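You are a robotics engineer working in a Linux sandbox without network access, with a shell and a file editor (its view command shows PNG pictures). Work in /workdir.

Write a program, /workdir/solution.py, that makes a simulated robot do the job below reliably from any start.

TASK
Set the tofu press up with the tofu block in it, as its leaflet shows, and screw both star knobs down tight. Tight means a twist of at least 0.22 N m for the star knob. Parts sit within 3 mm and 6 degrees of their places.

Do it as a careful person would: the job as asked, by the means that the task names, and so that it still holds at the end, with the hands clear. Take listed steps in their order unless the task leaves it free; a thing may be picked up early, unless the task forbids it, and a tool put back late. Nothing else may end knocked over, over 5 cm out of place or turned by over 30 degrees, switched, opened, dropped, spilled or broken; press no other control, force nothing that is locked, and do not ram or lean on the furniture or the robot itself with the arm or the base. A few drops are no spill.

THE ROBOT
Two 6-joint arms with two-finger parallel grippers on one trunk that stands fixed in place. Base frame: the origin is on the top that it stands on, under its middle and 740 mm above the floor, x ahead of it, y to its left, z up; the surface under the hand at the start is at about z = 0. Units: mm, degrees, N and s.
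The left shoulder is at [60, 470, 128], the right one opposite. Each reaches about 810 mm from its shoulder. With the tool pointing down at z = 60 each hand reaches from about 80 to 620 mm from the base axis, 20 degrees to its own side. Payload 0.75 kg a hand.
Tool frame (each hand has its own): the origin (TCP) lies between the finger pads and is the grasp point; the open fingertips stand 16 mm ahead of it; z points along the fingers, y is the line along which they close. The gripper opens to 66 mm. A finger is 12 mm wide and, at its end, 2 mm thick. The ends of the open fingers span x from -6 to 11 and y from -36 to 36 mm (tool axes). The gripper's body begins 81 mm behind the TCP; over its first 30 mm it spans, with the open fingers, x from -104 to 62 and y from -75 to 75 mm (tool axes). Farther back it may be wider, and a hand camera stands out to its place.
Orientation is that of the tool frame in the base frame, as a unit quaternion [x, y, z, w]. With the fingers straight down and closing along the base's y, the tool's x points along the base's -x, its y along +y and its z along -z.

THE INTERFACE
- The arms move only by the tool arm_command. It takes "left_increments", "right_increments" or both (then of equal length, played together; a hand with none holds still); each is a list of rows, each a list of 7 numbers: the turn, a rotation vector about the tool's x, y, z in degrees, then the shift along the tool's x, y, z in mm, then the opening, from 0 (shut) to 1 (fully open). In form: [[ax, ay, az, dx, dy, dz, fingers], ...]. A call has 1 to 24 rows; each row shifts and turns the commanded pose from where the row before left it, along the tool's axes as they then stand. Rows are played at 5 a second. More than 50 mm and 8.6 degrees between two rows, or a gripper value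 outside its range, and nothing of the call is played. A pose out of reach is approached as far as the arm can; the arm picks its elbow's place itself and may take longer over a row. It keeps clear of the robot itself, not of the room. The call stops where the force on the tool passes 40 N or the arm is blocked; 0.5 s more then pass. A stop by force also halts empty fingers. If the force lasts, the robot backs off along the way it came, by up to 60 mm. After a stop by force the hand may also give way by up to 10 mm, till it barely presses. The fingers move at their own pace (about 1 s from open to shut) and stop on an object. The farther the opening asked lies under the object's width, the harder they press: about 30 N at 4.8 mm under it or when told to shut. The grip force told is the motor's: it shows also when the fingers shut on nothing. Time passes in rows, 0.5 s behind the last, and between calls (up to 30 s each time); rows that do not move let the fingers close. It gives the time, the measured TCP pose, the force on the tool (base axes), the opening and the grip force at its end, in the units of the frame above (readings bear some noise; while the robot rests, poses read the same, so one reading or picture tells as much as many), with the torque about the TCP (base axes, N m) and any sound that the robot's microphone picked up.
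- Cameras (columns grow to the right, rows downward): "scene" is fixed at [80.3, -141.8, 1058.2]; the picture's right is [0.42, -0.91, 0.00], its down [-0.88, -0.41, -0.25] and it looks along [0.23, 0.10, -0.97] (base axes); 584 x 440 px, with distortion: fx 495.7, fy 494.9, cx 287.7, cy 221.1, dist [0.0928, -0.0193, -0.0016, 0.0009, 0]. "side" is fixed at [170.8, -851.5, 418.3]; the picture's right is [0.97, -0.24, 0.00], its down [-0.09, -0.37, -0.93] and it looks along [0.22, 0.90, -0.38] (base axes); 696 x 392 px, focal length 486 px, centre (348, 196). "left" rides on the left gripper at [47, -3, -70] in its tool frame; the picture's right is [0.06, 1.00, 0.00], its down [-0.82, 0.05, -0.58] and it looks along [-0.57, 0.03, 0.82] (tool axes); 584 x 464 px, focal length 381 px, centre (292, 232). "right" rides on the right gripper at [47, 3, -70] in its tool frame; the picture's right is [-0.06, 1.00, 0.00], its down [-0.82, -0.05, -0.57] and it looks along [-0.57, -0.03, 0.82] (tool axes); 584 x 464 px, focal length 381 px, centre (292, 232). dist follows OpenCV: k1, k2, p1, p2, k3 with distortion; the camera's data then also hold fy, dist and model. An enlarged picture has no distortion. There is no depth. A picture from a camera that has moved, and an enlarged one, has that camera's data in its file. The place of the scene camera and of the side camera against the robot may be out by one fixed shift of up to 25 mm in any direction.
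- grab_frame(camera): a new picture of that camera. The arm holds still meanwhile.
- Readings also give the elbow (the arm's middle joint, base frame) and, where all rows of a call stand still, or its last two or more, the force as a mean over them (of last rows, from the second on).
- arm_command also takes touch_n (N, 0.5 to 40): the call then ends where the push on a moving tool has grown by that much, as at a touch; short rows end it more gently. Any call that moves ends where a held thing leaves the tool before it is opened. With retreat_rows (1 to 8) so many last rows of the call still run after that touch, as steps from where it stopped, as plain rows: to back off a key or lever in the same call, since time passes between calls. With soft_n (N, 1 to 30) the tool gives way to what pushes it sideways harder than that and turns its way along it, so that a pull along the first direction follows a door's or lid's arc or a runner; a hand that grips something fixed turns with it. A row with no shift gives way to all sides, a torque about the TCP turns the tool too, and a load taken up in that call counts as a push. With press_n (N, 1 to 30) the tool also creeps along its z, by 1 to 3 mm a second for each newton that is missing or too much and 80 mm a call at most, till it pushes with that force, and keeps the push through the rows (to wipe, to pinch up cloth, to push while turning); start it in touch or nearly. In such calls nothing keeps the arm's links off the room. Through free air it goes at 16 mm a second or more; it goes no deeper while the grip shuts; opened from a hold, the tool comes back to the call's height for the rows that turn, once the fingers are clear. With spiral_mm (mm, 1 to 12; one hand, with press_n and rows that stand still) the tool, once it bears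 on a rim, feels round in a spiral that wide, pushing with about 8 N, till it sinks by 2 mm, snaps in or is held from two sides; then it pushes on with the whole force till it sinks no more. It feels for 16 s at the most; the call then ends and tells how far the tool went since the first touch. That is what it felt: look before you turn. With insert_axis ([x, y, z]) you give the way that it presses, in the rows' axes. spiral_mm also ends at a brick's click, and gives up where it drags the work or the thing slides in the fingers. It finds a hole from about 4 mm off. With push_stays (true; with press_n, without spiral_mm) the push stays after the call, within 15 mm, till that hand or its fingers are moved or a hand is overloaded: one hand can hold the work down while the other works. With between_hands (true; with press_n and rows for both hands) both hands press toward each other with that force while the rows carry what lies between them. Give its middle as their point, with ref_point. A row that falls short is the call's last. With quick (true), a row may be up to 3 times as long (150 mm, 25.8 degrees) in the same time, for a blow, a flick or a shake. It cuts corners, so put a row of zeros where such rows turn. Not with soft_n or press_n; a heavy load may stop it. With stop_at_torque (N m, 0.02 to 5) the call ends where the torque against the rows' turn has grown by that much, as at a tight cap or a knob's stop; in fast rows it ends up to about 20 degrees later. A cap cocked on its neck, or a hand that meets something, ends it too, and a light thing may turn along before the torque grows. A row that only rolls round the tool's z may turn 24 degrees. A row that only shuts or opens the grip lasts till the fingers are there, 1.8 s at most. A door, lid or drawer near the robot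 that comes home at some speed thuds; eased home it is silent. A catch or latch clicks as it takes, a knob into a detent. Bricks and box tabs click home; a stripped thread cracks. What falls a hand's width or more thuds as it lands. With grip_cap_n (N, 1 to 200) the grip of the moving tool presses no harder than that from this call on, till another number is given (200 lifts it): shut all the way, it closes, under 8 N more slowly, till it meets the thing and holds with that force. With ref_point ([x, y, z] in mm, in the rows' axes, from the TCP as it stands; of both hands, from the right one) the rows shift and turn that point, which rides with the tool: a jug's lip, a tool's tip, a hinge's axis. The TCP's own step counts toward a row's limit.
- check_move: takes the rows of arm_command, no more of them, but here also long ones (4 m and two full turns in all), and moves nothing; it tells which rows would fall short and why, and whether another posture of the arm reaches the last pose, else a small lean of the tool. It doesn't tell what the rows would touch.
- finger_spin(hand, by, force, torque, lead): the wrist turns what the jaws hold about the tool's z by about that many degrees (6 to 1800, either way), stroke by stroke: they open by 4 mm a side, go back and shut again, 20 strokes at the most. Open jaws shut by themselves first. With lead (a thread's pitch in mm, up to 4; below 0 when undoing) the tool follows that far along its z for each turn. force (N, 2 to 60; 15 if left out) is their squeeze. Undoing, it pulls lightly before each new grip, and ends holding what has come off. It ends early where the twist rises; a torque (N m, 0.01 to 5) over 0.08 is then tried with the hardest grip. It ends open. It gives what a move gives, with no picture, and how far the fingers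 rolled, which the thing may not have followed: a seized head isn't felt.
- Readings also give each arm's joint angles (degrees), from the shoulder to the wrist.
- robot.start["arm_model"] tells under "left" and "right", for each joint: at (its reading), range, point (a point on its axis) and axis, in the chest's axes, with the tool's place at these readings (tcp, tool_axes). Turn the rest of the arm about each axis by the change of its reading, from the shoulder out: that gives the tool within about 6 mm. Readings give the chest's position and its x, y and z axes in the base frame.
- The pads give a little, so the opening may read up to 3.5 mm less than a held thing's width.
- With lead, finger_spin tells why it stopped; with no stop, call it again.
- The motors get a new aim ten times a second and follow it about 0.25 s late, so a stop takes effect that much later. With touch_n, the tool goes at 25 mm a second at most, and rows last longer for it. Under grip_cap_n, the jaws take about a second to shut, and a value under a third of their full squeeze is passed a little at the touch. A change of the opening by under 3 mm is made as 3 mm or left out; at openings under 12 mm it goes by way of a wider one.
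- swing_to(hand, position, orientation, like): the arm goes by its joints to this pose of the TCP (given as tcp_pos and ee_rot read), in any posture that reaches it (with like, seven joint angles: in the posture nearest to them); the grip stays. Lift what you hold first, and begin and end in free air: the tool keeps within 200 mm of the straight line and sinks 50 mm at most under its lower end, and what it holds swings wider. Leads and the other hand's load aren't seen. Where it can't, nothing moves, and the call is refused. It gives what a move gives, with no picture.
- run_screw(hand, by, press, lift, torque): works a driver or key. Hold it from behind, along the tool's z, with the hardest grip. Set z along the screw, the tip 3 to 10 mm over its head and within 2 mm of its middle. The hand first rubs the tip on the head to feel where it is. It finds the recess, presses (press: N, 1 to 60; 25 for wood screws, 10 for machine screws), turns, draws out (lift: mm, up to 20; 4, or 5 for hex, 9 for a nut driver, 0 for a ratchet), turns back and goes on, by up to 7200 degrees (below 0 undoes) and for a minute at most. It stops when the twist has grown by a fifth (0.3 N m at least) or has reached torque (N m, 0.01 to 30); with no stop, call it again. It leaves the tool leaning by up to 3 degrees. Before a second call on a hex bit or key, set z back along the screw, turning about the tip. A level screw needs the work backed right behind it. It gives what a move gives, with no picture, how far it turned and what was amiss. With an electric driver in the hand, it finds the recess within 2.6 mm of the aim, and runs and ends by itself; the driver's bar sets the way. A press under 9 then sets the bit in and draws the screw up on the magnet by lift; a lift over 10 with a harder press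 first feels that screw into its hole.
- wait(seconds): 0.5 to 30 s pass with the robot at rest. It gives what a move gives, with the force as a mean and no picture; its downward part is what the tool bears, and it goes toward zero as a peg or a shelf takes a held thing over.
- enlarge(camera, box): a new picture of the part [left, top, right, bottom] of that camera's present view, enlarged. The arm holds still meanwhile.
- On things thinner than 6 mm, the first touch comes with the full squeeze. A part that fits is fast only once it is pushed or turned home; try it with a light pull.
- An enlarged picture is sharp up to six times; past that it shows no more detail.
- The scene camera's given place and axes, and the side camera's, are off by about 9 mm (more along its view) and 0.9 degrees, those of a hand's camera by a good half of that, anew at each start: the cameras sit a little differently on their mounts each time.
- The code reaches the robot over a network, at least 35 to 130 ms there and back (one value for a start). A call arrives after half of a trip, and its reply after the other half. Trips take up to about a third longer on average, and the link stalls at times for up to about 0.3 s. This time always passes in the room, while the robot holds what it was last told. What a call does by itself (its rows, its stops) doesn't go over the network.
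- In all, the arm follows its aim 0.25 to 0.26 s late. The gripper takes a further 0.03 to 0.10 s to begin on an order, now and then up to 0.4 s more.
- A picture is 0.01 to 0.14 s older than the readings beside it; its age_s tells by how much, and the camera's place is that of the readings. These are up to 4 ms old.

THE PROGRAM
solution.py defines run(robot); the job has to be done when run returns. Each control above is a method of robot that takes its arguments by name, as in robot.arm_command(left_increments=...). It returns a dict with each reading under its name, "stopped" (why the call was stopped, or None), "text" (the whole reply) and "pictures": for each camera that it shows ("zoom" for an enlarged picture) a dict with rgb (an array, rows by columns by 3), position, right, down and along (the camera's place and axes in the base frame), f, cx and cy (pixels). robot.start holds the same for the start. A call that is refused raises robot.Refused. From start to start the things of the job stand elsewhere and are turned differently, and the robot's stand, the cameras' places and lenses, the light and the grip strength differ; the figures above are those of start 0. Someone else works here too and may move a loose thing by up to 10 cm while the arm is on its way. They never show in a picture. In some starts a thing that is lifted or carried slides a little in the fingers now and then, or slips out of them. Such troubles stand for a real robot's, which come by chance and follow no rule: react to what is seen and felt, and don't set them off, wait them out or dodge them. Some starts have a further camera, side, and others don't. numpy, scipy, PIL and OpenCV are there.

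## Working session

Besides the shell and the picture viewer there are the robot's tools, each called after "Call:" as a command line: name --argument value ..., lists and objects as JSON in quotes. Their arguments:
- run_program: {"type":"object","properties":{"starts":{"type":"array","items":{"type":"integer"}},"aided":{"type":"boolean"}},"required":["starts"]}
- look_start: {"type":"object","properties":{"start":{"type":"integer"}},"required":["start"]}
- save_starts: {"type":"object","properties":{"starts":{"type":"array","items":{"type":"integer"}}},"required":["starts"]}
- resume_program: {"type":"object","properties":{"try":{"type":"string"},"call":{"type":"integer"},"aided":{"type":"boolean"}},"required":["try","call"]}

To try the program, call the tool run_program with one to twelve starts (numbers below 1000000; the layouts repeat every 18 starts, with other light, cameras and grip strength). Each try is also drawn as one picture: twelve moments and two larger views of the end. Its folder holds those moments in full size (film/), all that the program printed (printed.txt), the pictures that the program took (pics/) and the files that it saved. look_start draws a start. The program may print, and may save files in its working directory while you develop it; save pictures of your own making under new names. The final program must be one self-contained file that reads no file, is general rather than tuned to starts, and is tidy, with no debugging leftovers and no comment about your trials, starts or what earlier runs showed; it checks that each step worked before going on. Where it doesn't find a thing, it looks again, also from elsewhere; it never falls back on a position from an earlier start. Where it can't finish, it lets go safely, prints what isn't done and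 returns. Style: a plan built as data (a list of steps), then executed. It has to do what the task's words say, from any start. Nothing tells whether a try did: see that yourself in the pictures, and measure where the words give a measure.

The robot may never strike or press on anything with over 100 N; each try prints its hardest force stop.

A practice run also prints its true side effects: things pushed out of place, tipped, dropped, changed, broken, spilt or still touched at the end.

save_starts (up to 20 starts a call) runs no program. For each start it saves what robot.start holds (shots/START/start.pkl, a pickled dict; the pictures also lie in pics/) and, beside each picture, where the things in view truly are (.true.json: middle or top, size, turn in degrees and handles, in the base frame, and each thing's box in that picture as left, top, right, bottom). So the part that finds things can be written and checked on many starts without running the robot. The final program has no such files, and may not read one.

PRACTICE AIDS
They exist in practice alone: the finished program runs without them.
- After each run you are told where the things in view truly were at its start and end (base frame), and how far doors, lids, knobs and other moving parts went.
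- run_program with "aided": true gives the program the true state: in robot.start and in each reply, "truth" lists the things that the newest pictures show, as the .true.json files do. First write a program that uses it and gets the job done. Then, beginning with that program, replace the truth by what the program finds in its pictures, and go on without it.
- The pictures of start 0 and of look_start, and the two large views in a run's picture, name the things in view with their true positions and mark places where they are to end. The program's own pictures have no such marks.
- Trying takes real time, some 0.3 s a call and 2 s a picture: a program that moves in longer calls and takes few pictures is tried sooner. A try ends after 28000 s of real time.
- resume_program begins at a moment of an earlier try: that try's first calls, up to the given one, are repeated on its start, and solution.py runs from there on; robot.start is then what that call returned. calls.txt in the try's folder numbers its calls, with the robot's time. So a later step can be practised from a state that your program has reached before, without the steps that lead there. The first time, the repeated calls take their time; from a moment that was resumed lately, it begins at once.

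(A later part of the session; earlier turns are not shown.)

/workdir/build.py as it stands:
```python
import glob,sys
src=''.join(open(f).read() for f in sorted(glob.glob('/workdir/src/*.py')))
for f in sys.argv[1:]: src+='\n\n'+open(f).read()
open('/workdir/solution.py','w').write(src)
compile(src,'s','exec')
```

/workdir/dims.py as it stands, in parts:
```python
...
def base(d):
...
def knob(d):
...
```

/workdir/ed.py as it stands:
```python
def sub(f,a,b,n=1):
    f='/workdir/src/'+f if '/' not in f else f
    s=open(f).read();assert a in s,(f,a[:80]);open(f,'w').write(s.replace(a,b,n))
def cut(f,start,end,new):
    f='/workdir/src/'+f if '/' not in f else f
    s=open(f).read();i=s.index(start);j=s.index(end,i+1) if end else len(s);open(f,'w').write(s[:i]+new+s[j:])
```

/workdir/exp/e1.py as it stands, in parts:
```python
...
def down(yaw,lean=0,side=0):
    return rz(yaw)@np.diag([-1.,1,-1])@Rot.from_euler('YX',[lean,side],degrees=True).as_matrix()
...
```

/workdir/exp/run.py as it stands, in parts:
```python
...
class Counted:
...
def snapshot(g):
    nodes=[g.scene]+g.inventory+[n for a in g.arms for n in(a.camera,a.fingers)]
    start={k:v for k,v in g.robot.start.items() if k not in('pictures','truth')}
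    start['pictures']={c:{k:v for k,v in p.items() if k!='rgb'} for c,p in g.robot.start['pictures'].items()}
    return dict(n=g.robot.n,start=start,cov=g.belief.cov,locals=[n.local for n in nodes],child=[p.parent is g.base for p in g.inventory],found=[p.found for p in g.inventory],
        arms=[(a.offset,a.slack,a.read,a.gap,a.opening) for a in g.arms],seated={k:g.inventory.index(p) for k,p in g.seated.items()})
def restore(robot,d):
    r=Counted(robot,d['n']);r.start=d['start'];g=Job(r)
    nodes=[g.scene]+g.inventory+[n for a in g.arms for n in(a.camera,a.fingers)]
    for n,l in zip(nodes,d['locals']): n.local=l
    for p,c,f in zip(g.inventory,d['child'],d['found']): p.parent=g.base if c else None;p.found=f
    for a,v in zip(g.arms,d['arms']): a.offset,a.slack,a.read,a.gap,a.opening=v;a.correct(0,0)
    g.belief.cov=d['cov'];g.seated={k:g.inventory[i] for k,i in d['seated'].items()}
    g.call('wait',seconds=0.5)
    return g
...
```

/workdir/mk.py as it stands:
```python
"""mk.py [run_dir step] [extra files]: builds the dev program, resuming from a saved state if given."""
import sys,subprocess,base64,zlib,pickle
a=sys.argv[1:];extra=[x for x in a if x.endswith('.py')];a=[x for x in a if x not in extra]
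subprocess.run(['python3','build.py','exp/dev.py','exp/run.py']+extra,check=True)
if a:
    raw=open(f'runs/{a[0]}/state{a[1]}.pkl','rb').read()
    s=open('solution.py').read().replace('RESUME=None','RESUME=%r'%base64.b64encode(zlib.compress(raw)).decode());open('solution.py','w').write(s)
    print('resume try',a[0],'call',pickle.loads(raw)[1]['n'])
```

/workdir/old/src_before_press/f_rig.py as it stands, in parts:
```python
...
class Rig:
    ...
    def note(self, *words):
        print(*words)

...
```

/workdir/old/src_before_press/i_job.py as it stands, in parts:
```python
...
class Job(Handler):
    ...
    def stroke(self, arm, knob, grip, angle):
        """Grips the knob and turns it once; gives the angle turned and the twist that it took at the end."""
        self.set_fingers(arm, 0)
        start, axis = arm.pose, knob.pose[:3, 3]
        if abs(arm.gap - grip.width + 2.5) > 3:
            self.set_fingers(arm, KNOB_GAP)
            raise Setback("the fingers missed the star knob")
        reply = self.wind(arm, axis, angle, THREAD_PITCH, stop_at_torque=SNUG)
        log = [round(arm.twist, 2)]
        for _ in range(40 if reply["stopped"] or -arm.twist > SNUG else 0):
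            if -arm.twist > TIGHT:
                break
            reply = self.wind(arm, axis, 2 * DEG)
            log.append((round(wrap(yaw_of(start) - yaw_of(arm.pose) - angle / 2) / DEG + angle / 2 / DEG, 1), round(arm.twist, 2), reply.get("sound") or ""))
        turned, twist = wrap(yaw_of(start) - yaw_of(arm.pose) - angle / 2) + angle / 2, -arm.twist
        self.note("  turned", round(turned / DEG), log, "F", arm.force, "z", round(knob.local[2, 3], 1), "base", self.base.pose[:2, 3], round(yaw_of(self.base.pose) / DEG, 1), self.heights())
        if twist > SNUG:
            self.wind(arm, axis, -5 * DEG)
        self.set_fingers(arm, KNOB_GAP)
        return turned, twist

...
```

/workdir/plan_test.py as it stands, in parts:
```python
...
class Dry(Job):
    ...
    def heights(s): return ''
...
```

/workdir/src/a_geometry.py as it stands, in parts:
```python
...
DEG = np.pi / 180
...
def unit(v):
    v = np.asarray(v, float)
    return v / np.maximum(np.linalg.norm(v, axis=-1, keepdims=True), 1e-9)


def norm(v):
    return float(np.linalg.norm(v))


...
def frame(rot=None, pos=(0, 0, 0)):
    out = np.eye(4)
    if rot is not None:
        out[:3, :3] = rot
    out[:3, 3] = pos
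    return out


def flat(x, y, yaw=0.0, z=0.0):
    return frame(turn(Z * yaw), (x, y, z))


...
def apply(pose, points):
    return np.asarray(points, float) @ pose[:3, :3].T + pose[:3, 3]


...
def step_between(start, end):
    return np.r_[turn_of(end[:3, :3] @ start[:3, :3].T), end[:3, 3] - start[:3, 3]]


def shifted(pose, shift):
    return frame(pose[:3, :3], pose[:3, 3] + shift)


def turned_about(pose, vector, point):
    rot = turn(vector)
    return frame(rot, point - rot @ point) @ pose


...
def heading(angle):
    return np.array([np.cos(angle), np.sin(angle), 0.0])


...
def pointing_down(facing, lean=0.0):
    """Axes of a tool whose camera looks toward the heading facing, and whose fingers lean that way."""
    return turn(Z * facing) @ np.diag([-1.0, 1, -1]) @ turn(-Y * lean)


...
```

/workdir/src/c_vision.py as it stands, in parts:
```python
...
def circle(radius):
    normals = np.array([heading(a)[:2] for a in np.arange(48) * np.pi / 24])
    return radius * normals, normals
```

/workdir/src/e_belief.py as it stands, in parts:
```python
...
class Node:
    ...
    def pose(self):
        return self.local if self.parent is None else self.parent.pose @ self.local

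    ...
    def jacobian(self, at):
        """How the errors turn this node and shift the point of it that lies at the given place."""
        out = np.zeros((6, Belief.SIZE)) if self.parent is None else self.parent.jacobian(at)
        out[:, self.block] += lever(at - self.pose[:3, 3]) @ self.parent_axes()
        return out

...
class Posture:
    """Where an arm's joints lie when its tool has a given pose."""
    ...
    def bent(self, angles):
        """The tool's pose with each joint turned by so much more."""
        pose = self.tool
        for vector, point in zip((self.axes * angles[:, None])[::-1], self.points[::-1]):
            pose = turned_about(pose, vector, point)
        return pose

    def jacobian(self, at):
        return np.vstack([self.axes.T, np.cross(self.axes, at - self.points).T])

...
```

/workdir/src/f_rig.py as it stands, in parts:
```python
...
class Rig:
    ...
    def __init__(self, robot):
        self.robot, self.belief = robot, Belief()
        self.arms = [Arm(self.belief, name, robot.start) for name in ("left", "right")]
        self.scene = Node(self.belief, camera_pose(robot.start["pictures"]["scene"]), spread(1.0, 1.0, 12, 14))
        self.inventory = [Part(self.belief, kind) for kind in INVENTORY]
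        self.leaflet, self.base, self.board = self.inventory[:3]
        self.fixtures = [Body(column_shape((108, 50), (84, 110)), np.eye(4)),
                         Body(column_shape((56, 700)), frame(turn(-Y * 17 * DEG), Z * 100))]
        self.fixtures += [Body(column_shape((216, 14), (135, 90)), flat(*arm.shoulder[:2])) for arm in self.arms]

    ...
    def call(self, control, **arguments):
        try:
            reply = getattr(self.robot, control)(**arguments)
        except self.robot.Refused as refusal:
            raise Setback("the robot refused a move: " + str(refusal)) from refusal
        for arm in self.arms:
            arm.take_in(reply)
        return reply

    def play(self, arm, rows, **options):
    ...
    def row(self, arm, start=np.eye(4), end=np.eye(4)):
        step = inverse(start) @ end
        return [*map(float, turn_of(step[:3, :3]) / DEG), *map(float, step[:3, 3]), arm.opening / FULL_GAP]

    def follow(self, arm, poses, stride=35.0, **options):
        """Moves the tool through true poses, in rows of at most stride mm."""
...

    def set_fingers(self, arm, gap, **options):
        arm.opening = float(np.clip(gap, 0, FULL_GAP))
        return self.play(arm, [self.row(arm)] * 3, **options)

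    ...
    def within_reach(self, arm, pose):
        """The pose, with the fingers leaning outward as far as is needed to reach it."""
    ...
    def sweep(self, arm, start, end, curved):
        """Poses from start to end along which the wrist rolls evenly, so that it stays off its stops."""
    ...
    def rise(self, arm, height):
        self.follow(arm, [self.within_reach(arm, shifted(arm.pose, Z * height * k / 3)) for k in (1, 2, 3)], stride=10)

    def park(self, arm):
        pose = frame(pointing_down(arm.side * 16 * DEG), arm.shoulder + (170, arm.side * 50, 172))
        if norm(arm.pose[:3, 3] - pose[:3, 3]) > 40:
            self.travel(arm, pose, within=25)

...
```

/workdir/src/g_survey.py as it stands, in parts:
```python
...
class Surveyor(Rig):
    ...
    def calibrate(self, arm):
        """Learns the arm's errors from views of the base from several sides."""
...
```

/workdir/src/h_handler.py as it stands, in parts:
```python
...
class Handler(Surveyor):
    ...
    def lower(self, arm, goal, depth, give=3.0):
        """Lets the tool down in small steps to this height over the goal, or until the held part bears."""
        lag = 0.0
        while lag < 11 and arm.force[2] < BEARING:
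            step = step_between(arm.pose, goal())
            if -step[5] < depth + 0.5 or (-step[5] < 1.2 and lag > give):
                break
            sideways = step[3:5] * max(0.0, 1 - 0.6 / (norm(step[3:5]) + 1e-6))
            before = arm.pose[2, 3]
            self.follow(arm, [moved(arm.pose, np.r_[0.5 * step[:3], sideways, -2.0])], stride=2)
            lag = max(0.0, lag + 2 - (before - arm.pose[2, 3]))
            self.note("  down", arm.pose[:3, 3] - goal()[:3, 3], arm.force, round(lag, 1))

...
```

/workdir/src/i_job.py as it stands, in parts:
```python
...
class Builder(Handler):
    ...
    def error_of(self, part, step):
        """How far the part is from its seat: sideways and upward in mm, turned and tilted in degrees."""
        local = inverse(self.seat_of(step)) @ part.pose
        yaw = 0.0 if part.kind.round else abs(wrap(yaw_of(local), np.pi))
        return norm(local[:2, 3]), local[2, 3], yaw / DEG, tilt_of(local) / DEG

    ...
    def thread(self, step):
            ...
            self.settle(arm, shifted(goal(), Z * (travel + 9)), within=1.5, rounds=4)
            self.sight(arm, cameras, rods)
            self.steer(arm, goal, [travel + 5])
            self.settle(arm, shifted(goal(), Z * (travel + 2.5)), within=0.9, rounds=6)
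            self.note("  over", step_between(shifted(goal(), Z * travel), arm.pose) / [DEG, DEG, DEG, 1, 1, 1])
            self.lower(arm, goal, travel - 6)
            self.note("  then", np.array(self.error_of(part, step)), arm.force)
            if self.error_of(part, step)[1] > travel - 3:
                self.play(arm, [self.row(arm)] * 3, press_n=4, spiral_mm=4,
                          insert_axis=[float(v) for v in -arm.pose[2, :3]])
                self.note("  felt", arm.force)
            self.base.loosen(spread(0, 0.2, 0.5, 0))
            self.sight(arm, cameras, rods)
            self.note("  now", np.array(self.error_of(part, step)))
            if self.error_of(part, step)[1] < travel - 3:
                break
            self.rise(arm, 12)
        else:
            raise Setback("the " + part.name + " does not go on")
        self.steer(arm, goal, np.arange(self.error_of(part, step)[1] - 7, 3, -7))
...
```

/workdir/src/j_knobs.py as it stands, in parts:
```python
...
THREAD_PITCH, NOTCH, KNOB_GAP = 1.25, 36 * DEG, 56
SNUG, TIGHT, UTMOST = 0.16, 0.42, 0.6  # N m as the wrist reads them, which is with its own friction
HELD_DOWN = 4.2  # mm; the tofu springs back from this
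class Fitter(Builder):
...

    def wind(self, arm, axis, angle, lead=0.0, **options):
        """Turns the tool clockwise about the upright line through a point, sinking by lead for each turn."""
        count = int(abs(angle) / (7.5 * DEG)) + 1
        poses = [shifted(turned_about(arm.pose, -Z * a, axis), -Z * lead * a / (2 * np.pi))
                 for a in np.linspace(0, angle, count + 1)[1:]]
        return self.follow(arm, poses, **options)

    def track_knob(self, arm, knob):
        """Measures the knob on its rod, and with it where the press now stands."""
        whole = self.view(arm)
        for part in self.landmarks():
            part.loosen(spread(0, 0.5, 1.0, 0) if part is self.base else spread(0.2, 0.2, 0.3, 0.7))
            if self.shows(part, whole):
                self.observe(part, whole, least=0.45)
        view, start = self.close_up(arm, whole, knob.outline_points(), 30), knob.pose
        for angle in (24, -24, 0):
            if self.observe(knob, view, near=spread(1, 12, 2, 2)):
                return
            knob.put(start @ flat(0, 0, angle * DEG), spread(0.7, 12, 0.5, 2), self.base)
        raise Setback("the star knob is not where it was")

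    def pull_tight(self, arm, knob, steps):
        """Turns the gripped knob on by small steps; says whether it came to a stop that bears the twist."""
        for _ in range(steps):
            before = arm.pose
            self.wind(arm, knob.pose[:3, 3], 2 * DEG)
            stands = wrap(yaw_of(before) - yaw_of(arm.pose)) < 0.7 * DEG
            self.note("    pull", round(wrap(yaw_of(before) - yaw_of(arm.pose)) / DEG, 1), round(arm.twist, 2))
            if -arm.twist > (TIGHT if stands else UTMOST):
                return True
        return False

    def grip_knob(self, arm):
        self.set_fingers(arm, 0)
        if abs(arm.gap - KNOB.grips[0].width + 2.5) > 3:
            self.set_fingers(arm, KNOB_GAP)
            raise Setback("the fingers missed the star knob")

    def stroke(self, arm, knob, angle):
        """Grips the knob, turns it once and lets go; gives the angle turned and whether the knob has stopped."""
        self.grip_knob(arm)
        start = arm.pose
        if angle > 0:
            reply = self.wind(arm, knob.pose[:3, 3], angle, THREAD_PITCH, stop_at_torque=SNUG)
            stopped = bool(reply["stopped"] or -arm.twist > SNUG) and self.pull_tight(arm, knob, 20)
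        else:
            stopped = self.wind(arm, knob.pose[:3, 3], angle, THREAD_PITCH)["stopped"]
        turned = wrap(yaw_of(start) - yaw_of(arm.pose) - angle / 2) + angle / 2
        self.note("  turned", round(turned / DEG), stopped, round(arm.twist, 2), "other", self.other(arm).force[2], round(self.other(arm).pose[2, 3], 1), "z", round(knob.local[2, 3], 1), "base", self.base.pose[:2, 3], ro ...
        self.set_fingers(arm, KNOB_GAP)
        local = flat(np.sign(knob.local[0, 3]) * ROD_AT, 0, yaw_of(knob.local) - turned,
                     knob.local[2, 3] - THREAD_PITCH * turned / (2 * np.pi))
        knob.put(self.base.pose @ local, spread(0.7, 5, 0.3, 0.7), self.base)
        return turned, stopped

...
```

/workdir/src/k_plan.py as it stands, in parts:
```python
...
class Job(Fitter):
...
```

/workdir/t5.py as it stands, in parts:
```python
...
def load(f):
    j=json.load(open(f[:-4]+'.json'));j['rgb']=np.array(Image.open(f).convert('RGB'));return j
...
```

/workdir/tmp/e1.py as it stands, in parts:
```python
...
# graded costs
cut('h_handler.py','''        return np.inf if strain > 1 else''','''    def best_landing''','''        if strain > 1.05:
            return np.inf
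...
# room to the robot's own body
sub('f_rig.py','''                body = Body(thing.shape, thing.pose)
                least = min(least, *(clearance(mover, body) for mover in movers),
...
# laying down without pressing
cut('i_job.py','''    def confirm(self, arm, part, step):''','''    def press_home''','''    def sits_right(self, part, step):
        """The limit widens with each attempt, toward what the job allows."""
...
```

```bash
cd /workdir && c(){ grep -B$3 -m1 "$2" runs/051_start$1/fits.txt | sed 's/  */ /g' | cut -c1-170; echo; }; c 48 "fingers missed" 5; c 44 "has shifted" 9; c 47 "is not where" 3; c 40 "sleeve is not where" 3; grep -h "CONFIRM \(d\|t\|p\)\|NOTE release" runs/051_*/fits.txt | sed 's/  */ /g; s/# CONFIRM//; s/# NOTE release//' | cut -c1-150 | head -28
```

```text
fit333 right star knob ok sh 0.89 n 231 sur 0.2 rot [ 0.08 0.12 -0.03] pos [-0.07 0.07 -0.3 ] TRUE-est [-2. -1. 0.] tilt 0
# turned 35 False -0.05 other 2.5 114.4 z 120.2 base [371.4 -65.29] -16.3 boa67 sle89 sle89 kno120 kno122
fit334 right base ok sh 1.00 n 32 sur 0.2 rot [ 0.05 -0.03 -0.11] pos [0.3 0.58 0.09] TRUE-est [-2. -1. -0.] tilt 0
fit335 right pressing board ok sh 0.91 n 53 sur 0.1 rot [ 0.06 -0.04 -0.03] pos [-0.06 -0.09 -0.31] TRUE-est [-2. -2. 0.] tilt 0
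fit336 right star knob ok sh 0.90 n 221 sur 0.2 rot [ 0.15 -0.06 -0.09] pos [-0.01 0.12 -0.2 ] TRUE-est [-2. -2. 0.] tilt 0
# Setback: the fingers missed the star knob

# down [-0.36 -0.92 43.91] [1.3 3.2 1.9] 10.4
# down [-0.26 -0.62 42.91] [-1.2 -1.8 -1.2] 11.4
# then [ 0.59 42.92 0. 0.27] [-1.2 -1.8 -1.2]
# felt [-1.2 -0.9 4.9]
fit121 right base ok sh 0.75 n 208 sur 0.7 rot [-0.05 -0.06 0.02] pos [ 0.27 -0.25 0.34] TRUE-est [-4. 4. -0.] tilt 0
fit122 right pressing board BAD sh 0.39 n 155 sur 10.6 rot [-0.05 0.08 0.07] pos [ 0.76 0.83 -0.27] TRUE-est [-5. 2. 0.] tilt 6
fit123 right base ok sh 0.87 n 149 sur 1.4 rot [-0. -0.08 0.02] pos [ 0.06 -0.06 -0.18] TRUE-est [-4. 4. 0.] tilt 0
fit124 right steel collar BAD sh 0.00 n 0 sur 0.0 rot [0. 0. 0.] pos [0. 0. 0.] TRUE-est [-3. 4. 2.] tilt 6
fit125 right steel collar BAD sh 0.00 n 0 sur 0.0 rot [0. 0. 0.] pos [0. 0. 0.] TRUE-est [-3. 4. 2.] tilt 6
# Setback: the steel collar has shifted in the fingers

fit132 right steel collar ok sh 0.88 n 301 sur 1.2 rot [ 0.03 -0.05 -10.4 ] pos [0.64 0.24 0. ] TRUE-est [-4. 1. 0.] tilt 0
# hold steel collar right 1.22 [0. 0. 1.] 119.99999999999999 lean 6 
fit133 right steel collar BAD sh 0.01 n 431 sur 0.3 rot [-0.04 0.02 -0.73] pos [-0.33 -0.44 -0.26] TRUE-est [-80. 1. 0.] tilt 0
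# Setback: the steel collar is not where it was

# == 8 put a spacer sleeve on the second rod call 578 cpu 40
fit205 right spacer sleeve BAD sh 0.01 n 255 sur 0.1 rot [-0. 0.03 0.2 ] pos [-0.64 0.31 -0.17] TRUE-est [ 31. -98. 0.] tilt 0
fit206 right spacer sleeve BAD sh 0.00 n 256 sur 0.0 rot [-0.01 0.02 -0.12] pos [-0.1 -0.27 -0.03] TRUE-est [ 30. -97. 0.] tilt 0
# Setback: the spacer sleeve is not where it was

 [ 0.3 0.04 0.28 -0.21 0.66 0.15] [ 2. -2.7 7.9]
 drip pan 2 [0.45 0.16 0.23 0.12] [-0.37 0.36]
 [-0.07 -0.08 -0.17 0.06 -0.72 2.68] [ 1. -0.4 -0.8]
 draining grid 2 [0.9 0.63 0.22 0.21] [ 1.05 -0.07]
 [ 0.04 0.08 0.15 0.25 -0.18 2.09] [-4.1 7.9 -2.2]
 tofu block 2 [0.59 0.12 0.23 0.68] [ 0.38 -0.13]
 pressing board 2 [0.96 0.36 0.11 0.15] [-0.75 -0.24]
 [ 0.04 0.08 0.22 0.04 -0.24 0.48] [0.1 0.3 0.2]
 drip pan 2 [ 0.29 -0.1 0.28 0.17] [-0.05 -0.33]
 [0.29 0.23 0.11 0.06 0.29 0.92] [-3.2 5.3 0.2]
 draining grid 2 [0.89 0.41 0.08 0.02] [-1.03 -0.28]
 [ 0.09 0.13 0.03 -0.14 0.09 1.99] [-2.8 4.5 -1.7]
 tofu block 2 [0.49 0.53 0.13 0.31] [-0.09 0.6 ]
 pressing board 2 [ 0.65 -0.13 0.09 0.14] [0.18 0.29]
 [-0.15 -0.12 0.14 0.92 -0.26 0.64] [ 3.6 -4.8 1.7]
 drip pan 2 [ 1.24 -0.1 0.16 0.16] [0.58 1.2 ]
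 [ 0.14 0.03 -0.02 0.59 0.77 0.64] [ 1.5 -1.8 2.2]
 draining grid 2 [1.05 0.28 0.04 0.08] [-0.24 1.17]
 [0.02 0.01 0.03 0.32 0.34 1.48] [-4.4 5.5 -2.5]
 tofu block 2 [0.06 0.98 0.54 0.95] [0.09 0.35]
 pressing board 2 [1.03 0.21 0.08 0.04] [-0.71 -0.74]
 [ 0.09 0.03 0.22 -0.52 0.15 0.4 ] [ 1.3 -1.7 -2.7]
 drip pan 2 [ 0.92 -0.06 0.36 0.18] [-1.15 -0.48]
 [ 0.3 0.05 0.08 -0.06 -0. 1.9 ] [-2.8 3.1 -1.9]
 draining grid 2 [0.48 0.34 0.05 0.16] [-0.51 0.42]
 [ 0.14 0.07 0.12 -0.26 0.78 0.09] [ 1.6 -3. -2.4]
 tofu block 2 [1.49 1.19 0.1 1.04] [-1.06 -0.33]
 pressing board 2 [0.53 0.71 0.02 0.17] [ 0.07 -0.45]
```

```bash
cd /workdir && cat exp/t_fric.py; cat > exp/t_band.py <<'E'
def run(robot):
    g=Job(Counted(robot));out=[]
    for arm in g.arms:
        g.follow(arm,[g.within_reach(arm,shifted(arm.pose,Z*max(5.0,270-arm.pose[2,3])))])
    for arm in g.arms: g.park(arm)
    for r,z,b in ((520,150,10),(380,100,0),(280,200,20)):
        for arm in g.arms:
            g.follow(arm,g.sweep(arm,arm.pose,frame(pointing_down(-arm.side*b*DEG),arm.shoulder+r*heading(-arm.side*b*DEG)+Z*(z+40-128)),False))
        C={a:a.read for a in g.arms};q=np.zeros(6)
        seq=[.25]*10+[-.25]*20+[.25]*14+[-.1]*12+[1.0,-1.0,-1.0,2.0,-2.0,0.5,0.5,-3,3,0,0]
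        for d in seq:
            rows={}
            for a in g.arms:
                N=Posture(a.shoulder,C[a]).bent(d*DEG*np.array([.6,1,-1.5,1.5,1.5,1.5]));rows[a.name+'_increments']=[g.row(a,C[a],N)];C[a]=N
            rep=g.call('arm_command',**rows)
            for a in g.arms:
                out.append((r,a.name,d,C[a],a.read,rep[a.name+'_joint angles'],rep[a.name+'_contact_force'],rep[a.name+'_ft_torque'],a.shoulder))
    pickle.dump(out,open('band.pkl','wb'));print(robot.start['arm_model']['left']['at'],rep['left_joint angles'],rep['left_tcp_pos'],rep['left_ee_rot'])
E
python3 mk.py exp/t_band.py
```

```text
def t_fric(self,step):
    travel = ROD_TOP - step.height
    arm = self.fetch(self.loose(step.kind), self.seat_of(step), travel + 12)
    part, goal = arm.held, self.bring(arm, lambda: self.seat_of(step), travel + 12);self.rise(arm,35)
    out=[]
    for name,d,n in (('down',-2*Z,16),('up',2*Z,14),('down',-2*Z,14),('rad',unit(arm.pose[:3,3]*[1,1,0]-arm.shoulder*[1,1,0]),6),('rad-',-unit(arm.pose[:3,3]*[1,1,0]-arm.shoulder*[1,1,0]),6)):
        self.note(name);p0=arm.read[:3,3].copy();j0=None
        for k in range(n):
            r=self.play(arm,[self.row(arm,arm.read,shifted(arm.read,d))])
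            j=np.array(r[arm.name+'_joint angles']);j0=j if j0 is None else j0
            self.note(k+1,(arm.read[:3,3]-p0).round(1),(j-j0)[[0,1,3,5]].round(1),arm.force)
    raise Setback('end')
PLAN=PLAN[:3]+[PLAN[3]._replace(action=t_fric)]
```

Call:
run_program --starts '[45,40,48]' --aided true

```text
start 45: the program ran to its end; ended at 192 s after 211 calls; force stops 2, the hardest at 57 N; side effects: none; picture: runs/052_start45/film.png
truly, at the start (base frame, mm): press base middle [333.0, 94.0, 66.0], turned 93.0 degrees; drip pan middle [342.0, 300.0, 11.0], turned -90.0 degrees; draining grid middle [116.0, 195.0, 19.0], turned 64.0 degrees; tofu block middle [273.0, 468.0, 25.0], turned -97.0 degrees; pressing board middle [360.0, -215.0, 17.0], turned -97.0 degrees; steel collar middle [14.0, -196.0, 4.0], turned 104.0 degrees; spacer sleeve middle [239.0, -118.0, 12.0], turned 136.0 degrees; steel collar middle [209.0, -62.0, 4.0], turned 87.0 degrees; spacer sleeve middle [127.0, 80.0, 12.0], turned -124.0 degrees; star knob middle [264.0, -401.0, 11.0], turned -154.0 degrees; star knob middle [223.0, -285.0, 11.0], turned 42.0 degrees; tofu press leaflet middle [534.0, 48.0, 133.0], turned -90.0 degrees; tofu dish middle [273.0, 468.0, 5.0], turned -97.0 degrees
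truly, at the end (base frame, mm): press base middle [333.0, 94.0, 66.0], turned 93.0 degrees; drip pan middle [342.0, 300.0, 11.0], turned -90.0 degrees; draining grid middle [116.0, 195.0, 19.0], turned 64.0 degrees; tofu block middle [273.0, 468.0, 25.0], turned -97.0 degrees; pressing board middle [360.0, -215.0, 17.0], turned -97.0 degrees; steel collar middle [14.0, -196.0, 4.0], turned 104.0 degrees; spacer sleeve middle [239.0, -118.0, 12.0], turned 136.0 degrees; steel collar middle [209.0, -62.0, 4.0], turned 87.0 degrees; spacer sleeve middle [127.0, 80.0, 12.0], turned -124.0 degrees; star knob middle [264.0, -401.0, 11.0], turned -154.0 degrees; star knob middle [223.0, -285.0, 11.0], turned 42.0 degrees; tofu dish middle [273.0, 468.0, 5.0], turned -97.0 degrees; tofu press leaflet middle [534.0, 48.0, 133.0], turned -90.0 degrees; juice glass middle [297.0, -740.0, 43.0], turned -90.0 degrees; salt pot middle [207.0, -740.0, 21.0], turned -90.0 degrees
[53.94, 26.59, 0.0, 54.54, 0.02, 99.84, 53.63] [20.3, -15.2, 0.0, 104.4, -0.1, 90.7, 0.4] [321.5, 373.3, 237.7] [0.173, 0.985, 0.001, 0.001]

start 40: the program ran to its end; ended at 193 s after 211 calls; force stops 0; side effects: none; picture: runs/052_start40/film.png
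truly, at the start (base frame, mm): press base middle [397.0, -1.0, 66.0], turned 113.0 degrees; drip pan middle [337.0, 217.0, 11.0], turned -7.0 degrees; draining grid middle [153.0, 90.0, 19.0], turned -102.0 degrees; tofu block middle [268.0, 377.0, 25.0], turned -75.0 degrees; pressing board middle [450.0, -273.0, 17.0], turned -87.0 degrees; steel collar middle [300.0, -221.0, 4.0], turned -68.0 degrees; spacer sleeve middle [183.0, -407.0, 12.0], turned 8.0 degrees; steel collar middle [179.0, -39.0, 4.0], turned -53.0 degrees; spacer sleeve middle [156.0, -310.0, 12.0], turned -88.0 degrees; star knob middle [104.0, -117.0, 11.0], turned -85.0 degrees; star knob middle [351.0, -343.0, 11.0], turned 102.0 degrees; tofu dish middle [268.0, 377.0, 5.0], turned -75.0 degrees
truly, at the end (base frame, mm): press base middle [397.0, -1.0, 66.0], turned 113.0 degrees; drip pan middle [337.0, 217.0, 11.0], turned -7.0 degrees; draining grid middle [153.0, 90.0, 19.0], turned -102.0 degrees; tofu block middle [268.0, 377.0, 25.0], turned -75.0 degrees; pressing board middle [450.0, -273.0, 17.0], turned -87.0 degrees; steel collar middle [300.0, -221.0, 4.0], turned -68.0 degrees; spacer sleeve middle [183.0, -407.0, 12.0], turned 8.0 degrees; steel collar middle [179.0, -39.0, 4.0], turned -53.0 degrees; spacer sleeve middle [156.0, -310.0, 12.0], turned -88.0 degrees; star knob middle [104.0, -117.0, 11.0], turned -85.0 degrees; star knob middle [351.0, -343.0, 11.0], turned 102.0 degrees; tofu dish middle [268.0, 377.0, 5.0], turned -75.0 degrees
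[0.22, -3.68, 0.0, 88.65, -0.13, 95.82, 0.11] [20.1, -15.2, 0.0, 104.0, 0.2, 91.1, -0.1] [321.7, 373.7, 239.4] [0.175, 0.984, -0.002, 0.001]

start 48: the program ran to its end; ended at 185 s after 211 calls; force stops 0; side effects: none; picture: runs/052_start48/film.png
truly, at the start (base frame, mm): press base middle [373.0, -27.0, 66.0], turned 179.0 degrees; drip pan middle [408.0, 230.0, 11.0], turned -15.0 degrees; draining grid middle [163.0, 209.0, 19.0], turned -108.0 degrees; tofu block middle [248.0, 422.0, 25.0], turned -90.0 degrees; pressing board middle [258.0, -328.0, 17.0], turned 55.0 degrees; steel collar middle [423.0, -317.0, 4.0], turned 90.0 degrees; spacer sleeve middle [180.0, 64.0, 12.0], turned 35.0 degrees; steel collar middle [430.0, -173.0, 4.0], turned 19.0 degrees; spacer sleeve middle [230.0, -3.0, 12.0], turned -105.0 degrees; star knob middle [164.0, -16.0, 11.0], turned 110.0 degrees; star knob middle [214.0, -110.0, 11.0], turned -126.0 degrees; tofu press leaflet middle [622.0, 105.0, 133.0], turned -87.0 degrees; tofu dish middle [248.0, 422.0, 5.0], turned -90.0 degrees
truly, at the end (base frame, mm): press base middle [373.0, -27.0, 66.0], turned 179.0 degrees; drip pan middle [408.0, 230.0, 11.0], turned -15.0 degrees; draining grid middle [163.0, 209.0, 19.0], turned -108.0 degrees; tofu block middle [248.0, 422.0, 25.0], turned -90.0 degrees; pressing board middle [258.0, -328.0, 17.0], turned 55.0 degrees; steel collar middle [423.0, -317.0, 4.0], turned 90.0 degrees; spacer sleeve middle [180.0, 64.0, 12.0], turned 35.0 degrees; steel collar middle [430.0, -173.0, 4.0], turned 19.0 degrees; spacer sleeve middle [230.0, -3.0, 12.0], turned -105.0 degrees; star knob middle [164.0, -16.0, 11.0], turned 110.0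 degrees; star knob middle [214.0, -110.0, 11.0], turned -126.0 degrees; tofu dish middle [248.0, 422.0, 5.0], turned -90.0 degrees; tofu press leaflet middle [622.0, 105.0, 133.0], turned -87.0 degrees
[52.48, 20.22, 0.0, 57.37, -0.01, 103.43, 52.12] [19.8, -15.5, 0.0, 105.0, 0.0, 90.2, -0.5] [322.0, 375.9, 235.9] [0.176, 0.984, -0.001, 0.003]
```

```bash
cd /workdir && cat > tmp/band.py <<'E'
import sys;sys.path.insert(0,'/workdir')
from devlib import *
def angles(P):
    u=P.elbow-P.shoulder;f=P.wrist-P.elbow;h=heading(P.bearing)
    a=np.arctan2(-u[2],u@h);b=np.arctan2(-f[2],f@h)
    return np.array([P.bearing,a,b-a,P.twist,P.pitch,P.roll])/DEG
W,H=250,190
im=np.full((H*6,W*6,3),255,np.uint8)
for si,s in enumerate((40,48)):
    D=pickle.load(open(f'runs/052_start{s}/band.pkl','rb'))
    for ri,r in enumerate((520,380,280)):
        for name,col in(('left',(255,0,0)),('right',(0,0,255))):
            d=[x for x in D if x[0]==r and x[1]==name]
            qc=np.array([angles(Posture(x[8],x[3])) for x in d]);qm=np.array([angles(Posture(x[8],x[4])) for x in d])
            tau=np.array([Posture(x[8],x[4]).jacobian(x[4][:3,3]).T@np.r_[np.array(x[7])*1000,x[6]] for x in d])/1000
            lag=qc-qm
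            for j in range(6):
                o=np.array([j*W+W/2,(si*3+ri)*H+H/2]);c=qc[:,j]-qc[:,j].mean();m=qm[:,j]-qm[:,j].mean()
                pts=(o+np.c_[c,-m]*20).astype(np.int32);cv2.polylines(im,[pts[:56]],False,col,1,cv2.LINE_AA)
                for p in pts[56:]: cv2.circle(im,tuple(map(int,p)),2,col,-1)
            fw,bw=np.r_[6:10,40:44],np.r_[18:30];sg=np.sign([1,1,-1,1,1,1])
            print(s,r,name[0],'band',(lag[fw].mean(0)-lag[bw].mean(0))*sg,'tau+',tau[fw].mean(0)*sg,'tau-',tau[bw].mean(0)*sg, 'sd',tau[bw].std(0))
cv2.imwrite('tmp/m.png',im)
E
python3 tmp/band.py
```

```text
40 520 l band [0.34 1.65 0.58 0.48 0.31 0.39] tau+ [-0.02  0.77 -1.7  -0.07  1.37  0.  ] tau- [ 0.18 -0.42  1.85  0.09 -1.67 -0.  ] sd [0.28 0.36 0.39 0.1  0.27 0.02]
40 520 r band [0.22 1.62 0.56 0.33 0.37 0.4 ] tau+ [ 0.03  0.65 -1.27 -0.03  1.01  0.  ] tau- [ 0.02 -0.21  1.38  0.01 -1.37 -0.01] sd [0.18 0.51 0.81 0.09 0.58 0.02]
40 380 l band [0.13 1.37 0.94 0.58 0.41 0.11] tau+ [-0.    0.3  -1.32 -0.07  0.67 -0.02] tau- [ 0.11 -0.07  1.36  0.09 -0.82  0.02] sd [0.19 0.16 0.25 0.1  0.1  0.03]
40 380 r band [0.07 1.33 1.03 0.53 0.59 0.11] tau+ [-0.04  0.44 -1.46 -0.1   0.7  -0.02] tau- [ 0.04 -0.16  1.39  0.05 -0.79  0.02] sd [0.16 0.21 0.32 0.08 0.13 0.02]
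40 280 l band [0.16 0.91 0.82 0.58 0.38 0.28] tau+ [-0.04  0.19 -0.97 -0.1   0.38  0.01] tau- [ 0.03 -0.05  1.11  0.05 -0.55  0.  ] sd [0.13 0.16 0.21 0.1  0.14 0.03]
40 280 r band [0.16 0.87 1.   0.31 0.54 0.29] tau+ [ 0.11  0.24 -1.19  0.03  0.47  0.  ] tau- [ 0.07 -0.1   1.07  0.06 -0.52 -0.  ] sd [0.16 0.15 0.09 0.13 0.1  0.03]
48 520 l band [0.21 1.58 0.58 0.55 0.37 0.46] tau+ [-0.07  0.37 -1.22 -0.09  1.11 -0.01] tau- [-0.01 -0.16  1.3   0.04 -1.3  -0.01] sd [0.25 0.55 0.67 0.09 0.4  0.02]
48 520 r band [0.33 1.76 0.73 0.38 0.37 0.45] tau+ [ 0.04  0.61 -1.28 -0.03  1.02 -0.  ] tau- [ 0.1  -0.45  1.78  0.05 -1.62  0.  ] sd [0.26 0.41 0.52 0.11 0.35 0.01]
48 380 l band [0.25 1.46 1.18 0.5  0.55 0.36] tau+ [ 0.03  0.3  -1.24 -0.07  0.63 -0.02] tau- [ 0.15 -0.04  1.32  0.11 -0.81  0.01] sd [0.17 0.17 0.24 0.09 0.1  0.01]
48 380 r band [0.17 1.33 0.9  0.44 0.43 0.16] tau+ [ 0.01  0.25 -1.15 -0.06  0.62 -0.  ] tau- [ 0.01  0.01  1.29  0.03 -0.82  0.02] sd [0.2  0.16 0.19 0.11 0.07 0.02]
48 280 l band [0.11 0.98 0.9  0.58 0.29 0.19] tau+ [-0.    0.31 -1.06 -0.09  0.37 -0.  ] tau- [ 0.04 -0.01  0.95  0.08 -0.53  0.01] sd [0.15 0.15 0.24 0.11 0.08 0.02]
48 280 r band [0.15 1.03 0.96 0.57 0.4  0.16] tau+ [-0.03  0.21 -1.07 -0.07  0.44 -0.01] tau- [ 0.04 -0.03  1.03  0.05 -0.55  0.  ] sd [0.11 0.19 0.18 0.08 0.09 0.01]
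```

View /workdir/tmp/m.png

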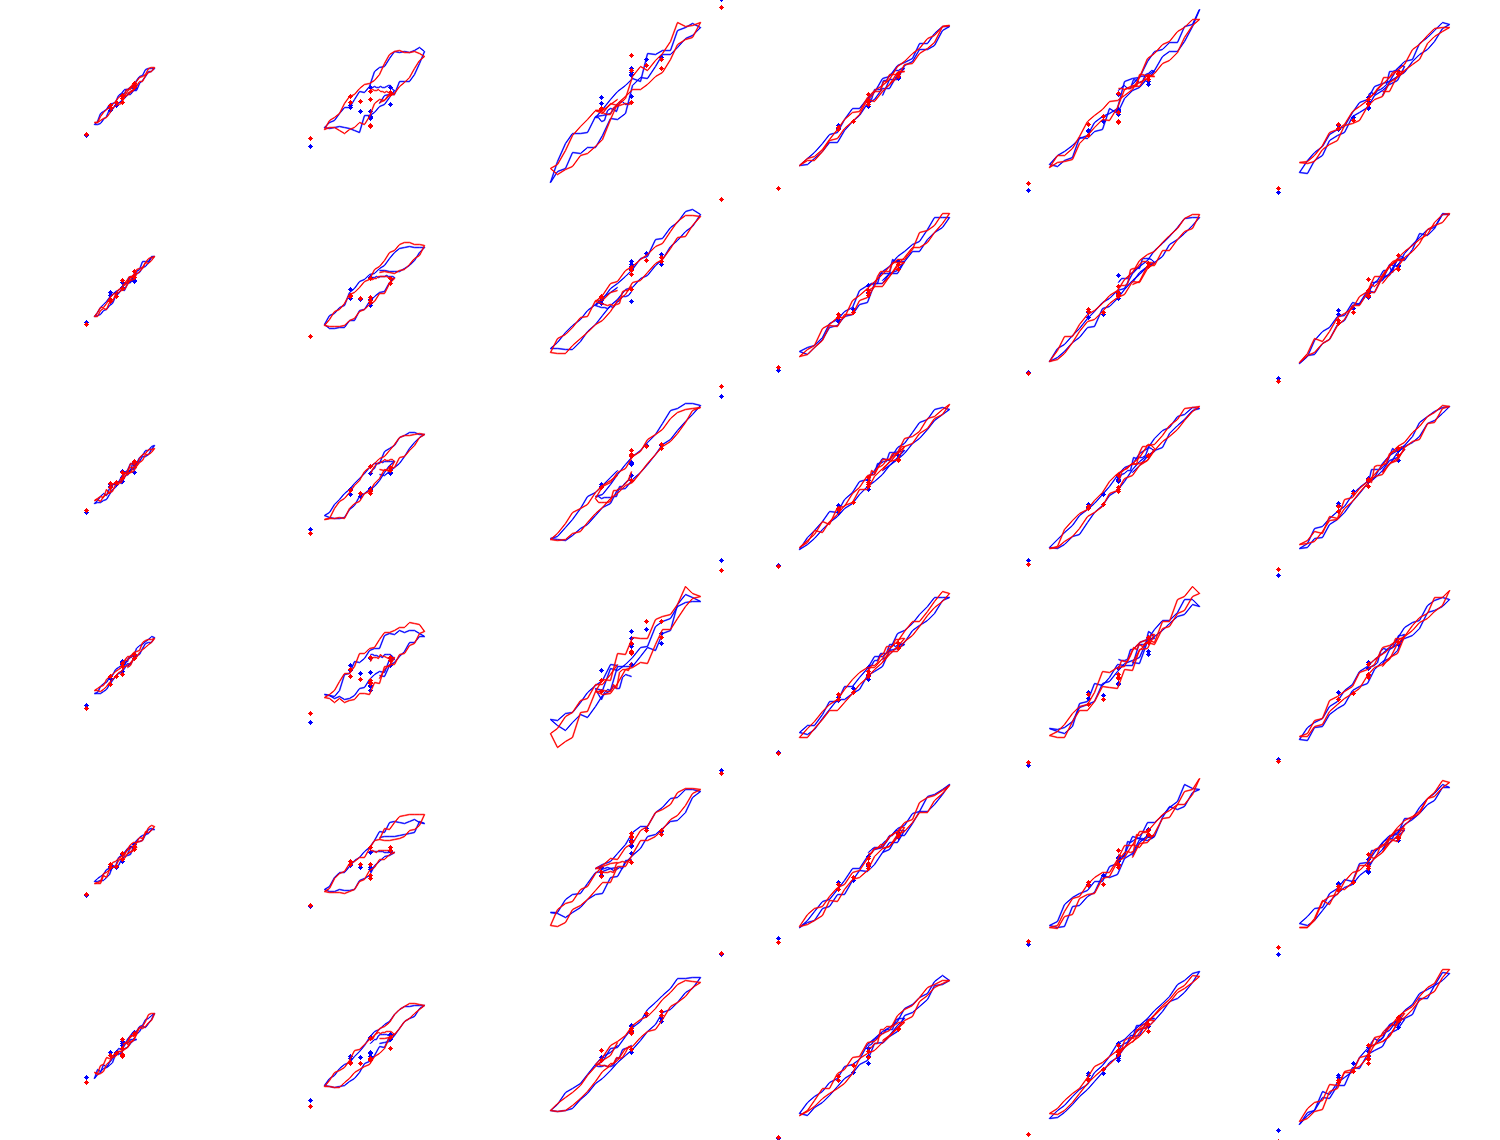

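```bash
cd /workdir && cat exp/t_settle.py | head -40; python3 - <<'E'
import sys;sys.path.insert(0,'/workdir')
from devlib import *
exec(open('tmp/band.py').read().split('W,H')[0].split('from devlib import *')[1])
D=pickle.load(open('runs/052_start48/band.pkl','rb'))
d=[x for x in D if x[0]==380 and x[1]=='left']
qc=np.array([angles(Posture(x[8],x[3])) for x in d]);qm=np.array([angles(Posture(x[8],x[4])) for x in d]);J=np.array([x[5] for x in d])
for j,k in((1,1),(2,3)):
    print('cmd',np.diff(qc[:,j])[8:].round(2)[np.r_[0:10,20:28,34:58]]);print('mea',np.diff(qm[:,j])[8:].round(2)[np.r_[0:10,20:28,34:58]]);print('J  ',np.diff(J[:,k])[8:].round(2)[np.r_[0:10,20:28,34:58]])
E
```

```text
def settleA(self,arm,goal,within,rounds):
    for n,gain in enumerate([1.0]+[0.7]*(rounds-1)):
        step=step_between(arm.pose,goal)
        if norm(step[3:5])<within and abs(step[5])<within+1 and norm(step[:3])<(0.3+0.4*within)*DEG: break
        self.follow(arm,[moved(arm.pose,gain*step)],stride=10)
    return n
def settleB(self,arm,goal,within,rounds):
    gains=np.ones(6);last=None
    for n in range(rounds):
        step=step_between(arm.pose,goal)
        if norm(step[3:5])<within and abs(step[5])<within+1 and norm(step[:3])<(0.3+0.4*within)*DEG: break
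        J=arm.posture.jacobian(arm.pose[:3,3]);q=np.linalg.solve(J,step)
        if last is not None: gains=np.where(q*last>0.7*last**2,np.minimum(gains*1.6,3.0),0.7)
        last=q
        self.follow(arm,[moved(arm.pose,J@(gains*q))],stride=10)
    return n
def t_settle(self,step):
    rng=np.random.default_rng(0)
    for arm,at,lean in((self.arms[0],(380,20,190),18),(self.arms[1],(250,0,190),0)):
        self.park(self.other(arm))
        g0=frame(pointing_down(bearing(arm.shoulder,at)+0.5,lean*DEG),at)
        self.travel(arm,shifted(g0,Z*15))
        for name,f in(('A',settleA),('B',settleB)):
            out=[]
            for k in range(6):
                g=shifted(g0,np.r_[rng.normal(0,1.5,2),0])
                self.follow(arm,[shifted(g0,Z*14)],stride=7);self.settle(arm,shifted(g0,Z*12),within=1.5,rounds=4)
                self.steer(arm,lambda:g,(8,4))
                e0=step_between(arm.pose,shifted(g,Z*1.5))[3:]
                n=f(self,arm,shifted(g,Z*1.5),0.5,12);e=step_between(arm.pose,shifted(g,Z*1.5))[3:]
                out.append(f"{norm(e0[:2]):.1f}>{norm(e[:2]):.1f}/z{e[2]:.1f}/n{n}")
            self.note('NOTE',arm.name,name,*out)
        arm2=arm;J=arm.posture.jacobian(arm.pose[:3,3])
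        for j in range(3):
            log=[]
            for s in [1]*6+[-1]*9:
                b=arm.pose;q=np.zeros(6);q[j]=s*0.1*DEG
                self.follow(arm,[moved(arm.pose,J@q)]);log.append(int(round(np.linalg.solve(J,step_between(b,arm.pose))[j]/DEG*100)))
            self.note('NOTE joint',j,log)
PLAN=PLAN[:6]+[PLAN[6]._replace(action=t_settle)]
cmd [ 0.25 -0.25 -0.25 -0.25 -0.25 -0.25 -0.25 -0.25 -0.25 -0.25 -0.25  0.25  0.25  0.25  0.25  0.25  0.25  0.25  0.25 -0.1  -0.1  -0.1  -0.1  -0.1  -0.1  -0.1  -0.1  -0.1
 -0.1  -0.1  -0.1   1.   -1.   -1.    2.   -2.    0.5   0.5  -3.    3.    0.    0.  ]
mea [-0.07  0.02  0.14 -0.1  -0.07  0.06  0.02 -0.03 -0.5   0.01 -0.15 -0.1  -0.02  0.08 -0.06  0.    0.04  0.49  0.15 -0.06  0.1  -0.05 -0.01  0.02  0.05 -0.02 -0.02  0.04
 -0.01  0.01 -0.03  0.03 -0.05 -0.63  0.86 -0.83 -0.14 -0.03 -1.94  1.84  0.12  0.01]
J   [ 0.   0.   0.   0.   0.   0.   0.   0.  -0.5  0.  -0.3  0.   0.   0.   0.   0.   0.1  0.4  0.1  0.   0.   0.   0.   0.1  0.   0.   0.   0.   0.  -0.1  0.   0.   0.
 -0.6  0.8 -0.8 -0.1  0.  -2.   1.9  0.1  0. ]
cmd [-0.38  0.38  0.37  0.37  0.37  0.37  0.38  0.37  0.38  0.37  0.37 -0.37 -0.37 -0.37 -0.38 -0.37 -0.37 -0.38 -0.37  0.15  0.15  0.15  0.15  0.15  0.15  0.15  0.15  0.15
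  0.15  0.15  0.15 -1.5   1.5   1.5  -3.    3.   -0.75 -0.75  4.5  -4.5   0.    0.  ]
mea [-0.   -0.04 -0.19  0.25  0.27  0.37  0.24  0.06  0.83  0.02  0.33  0.08  0.   -0.4  -0.07 -0.42 -0.26 -0.72 -0.23  0.06 -0.11  0.07  0.02 -0.02 -0.09  0.02  0.1  -0.05
  0.39  0.01  0.05 -0.4   0.71  1.11 -2.19  2.2   0.12 -0.61  3.5  -3.56 -0.18 -0.04]
J   [-0.1  0.   0.   0.1  0.2  0.4  0.3  0.1  0.8  0.1  0.4  0.   0.  -0.3 -0.1 -0.5 -0.2 -0.7 -0.2  0.   0.   0.   0.  -0.1  0.   0.1  0.   0.   0.4  0.   0.  -0.4  0.7
  1.2 -2.2  2.2  0.1 -0.8  3.7 -3.6 -0.2  0. ]
```

```bash
cd /workdir && cat > tmp/e2.py <<'E'
import sys;sys.path.insert(0,'/workdir')
from ed import *
cut('j_knobs.py','    def wind(self','    def track_knob','''    def wind(self, arm, axis, angle, shift=np.zeros(3), **options):
        """Turns the tool clockwise about the upright line through a point, which meanwhile shifts by so much."""
        count = int(abs(angle) / (7.5 * DEG)) + 1
        poses = [shifted(turned_about(arm.pose, -Z * angle * share, axis), shift * share)
                 for share in np.linspace(0, 1, count + 1)[1:]]
        return self.follow(arm, poses, **options)

''')
cut('j_knobs.py','    def pull_tight','    def grip_knob','''    def pull_tight(self, arm, knob, steps):
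        """Turns the gripped knob on by small steps; says whether it bore the full twist, or all that the grip gives."""
        peak = 0.0
        for _ in range(steps):
            self.wind(arm, knob.pose[:3, 3], 2 * DEG)
            peak = max(peak, -arm.twist)
            self.note("    pull", round(arm.gap, 1), round(arm.twist, 2))
            if peak > TIGHT or (peak > FIRM and -arm.twist < peak - 0.18):
                return True
        return False

''')
sub('j_knobs.py','SNUG, TIGHT, UTMOST = 0.16, 0.42, 0.6 ','SNUG, FIRM, TIGHT = 0.16, 0.37, 0.46 ')
sub('j_knobs.py','''        start = arm.pose
        if angle > 0:
            reply = self.wind(arm, knob.pose[:3, 3], angle, THREAD_PITCH, stop_at_torque=SNUG)
            stopped = bool(reply["stopped"] or -arm.twist > SNUG) and self.pull_tight(arm, knob, 20)
        else:
            stopped = self.wind(arm, knob.pose[:3, 3], angle, THREAD_PITCH)["stopped"]
''','''        start, axis = arm.pose, knob.pose[:3, 3]
        drift = (axis - apply(self.stand, knob.local[:3, 3])) * [1, 1, 0]
        shift = -unit(drift) * np.clip(0.4 * (norm(drift) - 4), 0, 3) - Z * THREAD_PITCH * angle / (2 * np.pi)
        if angle > 0:
            reply = self.wind(arm, axis, angle, shift, stop_at_torque=SNUG, **self.pressing(arm, 2))
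            self.note("  NOTE after", step_between(start, arm.pose)[3:], arm.force, reply["stopped"])
            stopped = bool(reply["stopped"] or -arm.twist > SNUG) and self.pull_tight(arm, knob, 20)
        else:
            stopped = self.wind(arm, axis, angle, shift)["stopped"]
''')
sub('j_knobs.py','''        self.set_fingers(arm, KNOB_GAP)
        local = flat(np.sign''','''        self.set_fingers(arm, KNOB_GAP)
        self.note("  NOTE open", step_between(start, arm.pose)[3:], arm.force)
        local = flat(np.sign''')
sub('f_rig.py','''    def set_fingers(self''','''    def pressing(self, arm, force):
        """The options with which a call keeps pushing straight down."""
        return {"press_n": force, "insert_axis": [float(v) for v in -arm.pose[2, :3]]}

    def set_fingers(self''')
sub('i_job.py','''                self.play(arm, [self.row(arm)] * 3, press_n=4, spiral_mm=4,
                          insert_axis=[float(v) for v in -arm.pose[2, :3]])
                self.note("  felt", arm.force)
''','''                self.play(arm, [self.row(arm)] * 3, spiral_mm=4, **self.pressing(arm, 2))
                self.note("  felt", np.array(self.error_of(part, step)), arm.force, self.heights())
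                if self.error_of(part, step)[1] < min(4, travel - 10):
                    self.rise(arm, 12)
''')
sub('h_handler.py','while lag < 11 and','while lag < 18 and')
sub('g_survey.py','''        for arm in self.arms:
            self.calibrate(arm)
''','''        for arm in self.arms:
            self.calibrate(arm)
        self.stand = self.base.pose
''')
sub('f_rig.py','''        self.leaflet, self.base, self.board = self.inventory[:3]
''','''        self.leaflet, self.base, self.board = self.inventory[:3]
        self.stand = None  # where the base stood at first
''')
sub('/workdir/exp/run.py',"    g.call('wait',seconds=0.5)","    g.stand=d.get('stand',g.base.pose)\n    g.call('wait',seconds=0.5)")
sub('/workdir/exp/run.py',"return dict(n=g.robot.n,","return dict(stand=g.stand,n=g.robot.n,")
E
python3 tmp/e2.py; cat > exp/only.py <<'E'
PLAN=PLAN[:11]
E
python3 mk.py 051_start45 10 exp/only.py
```

```text
resume try 051_start45 call 619
```

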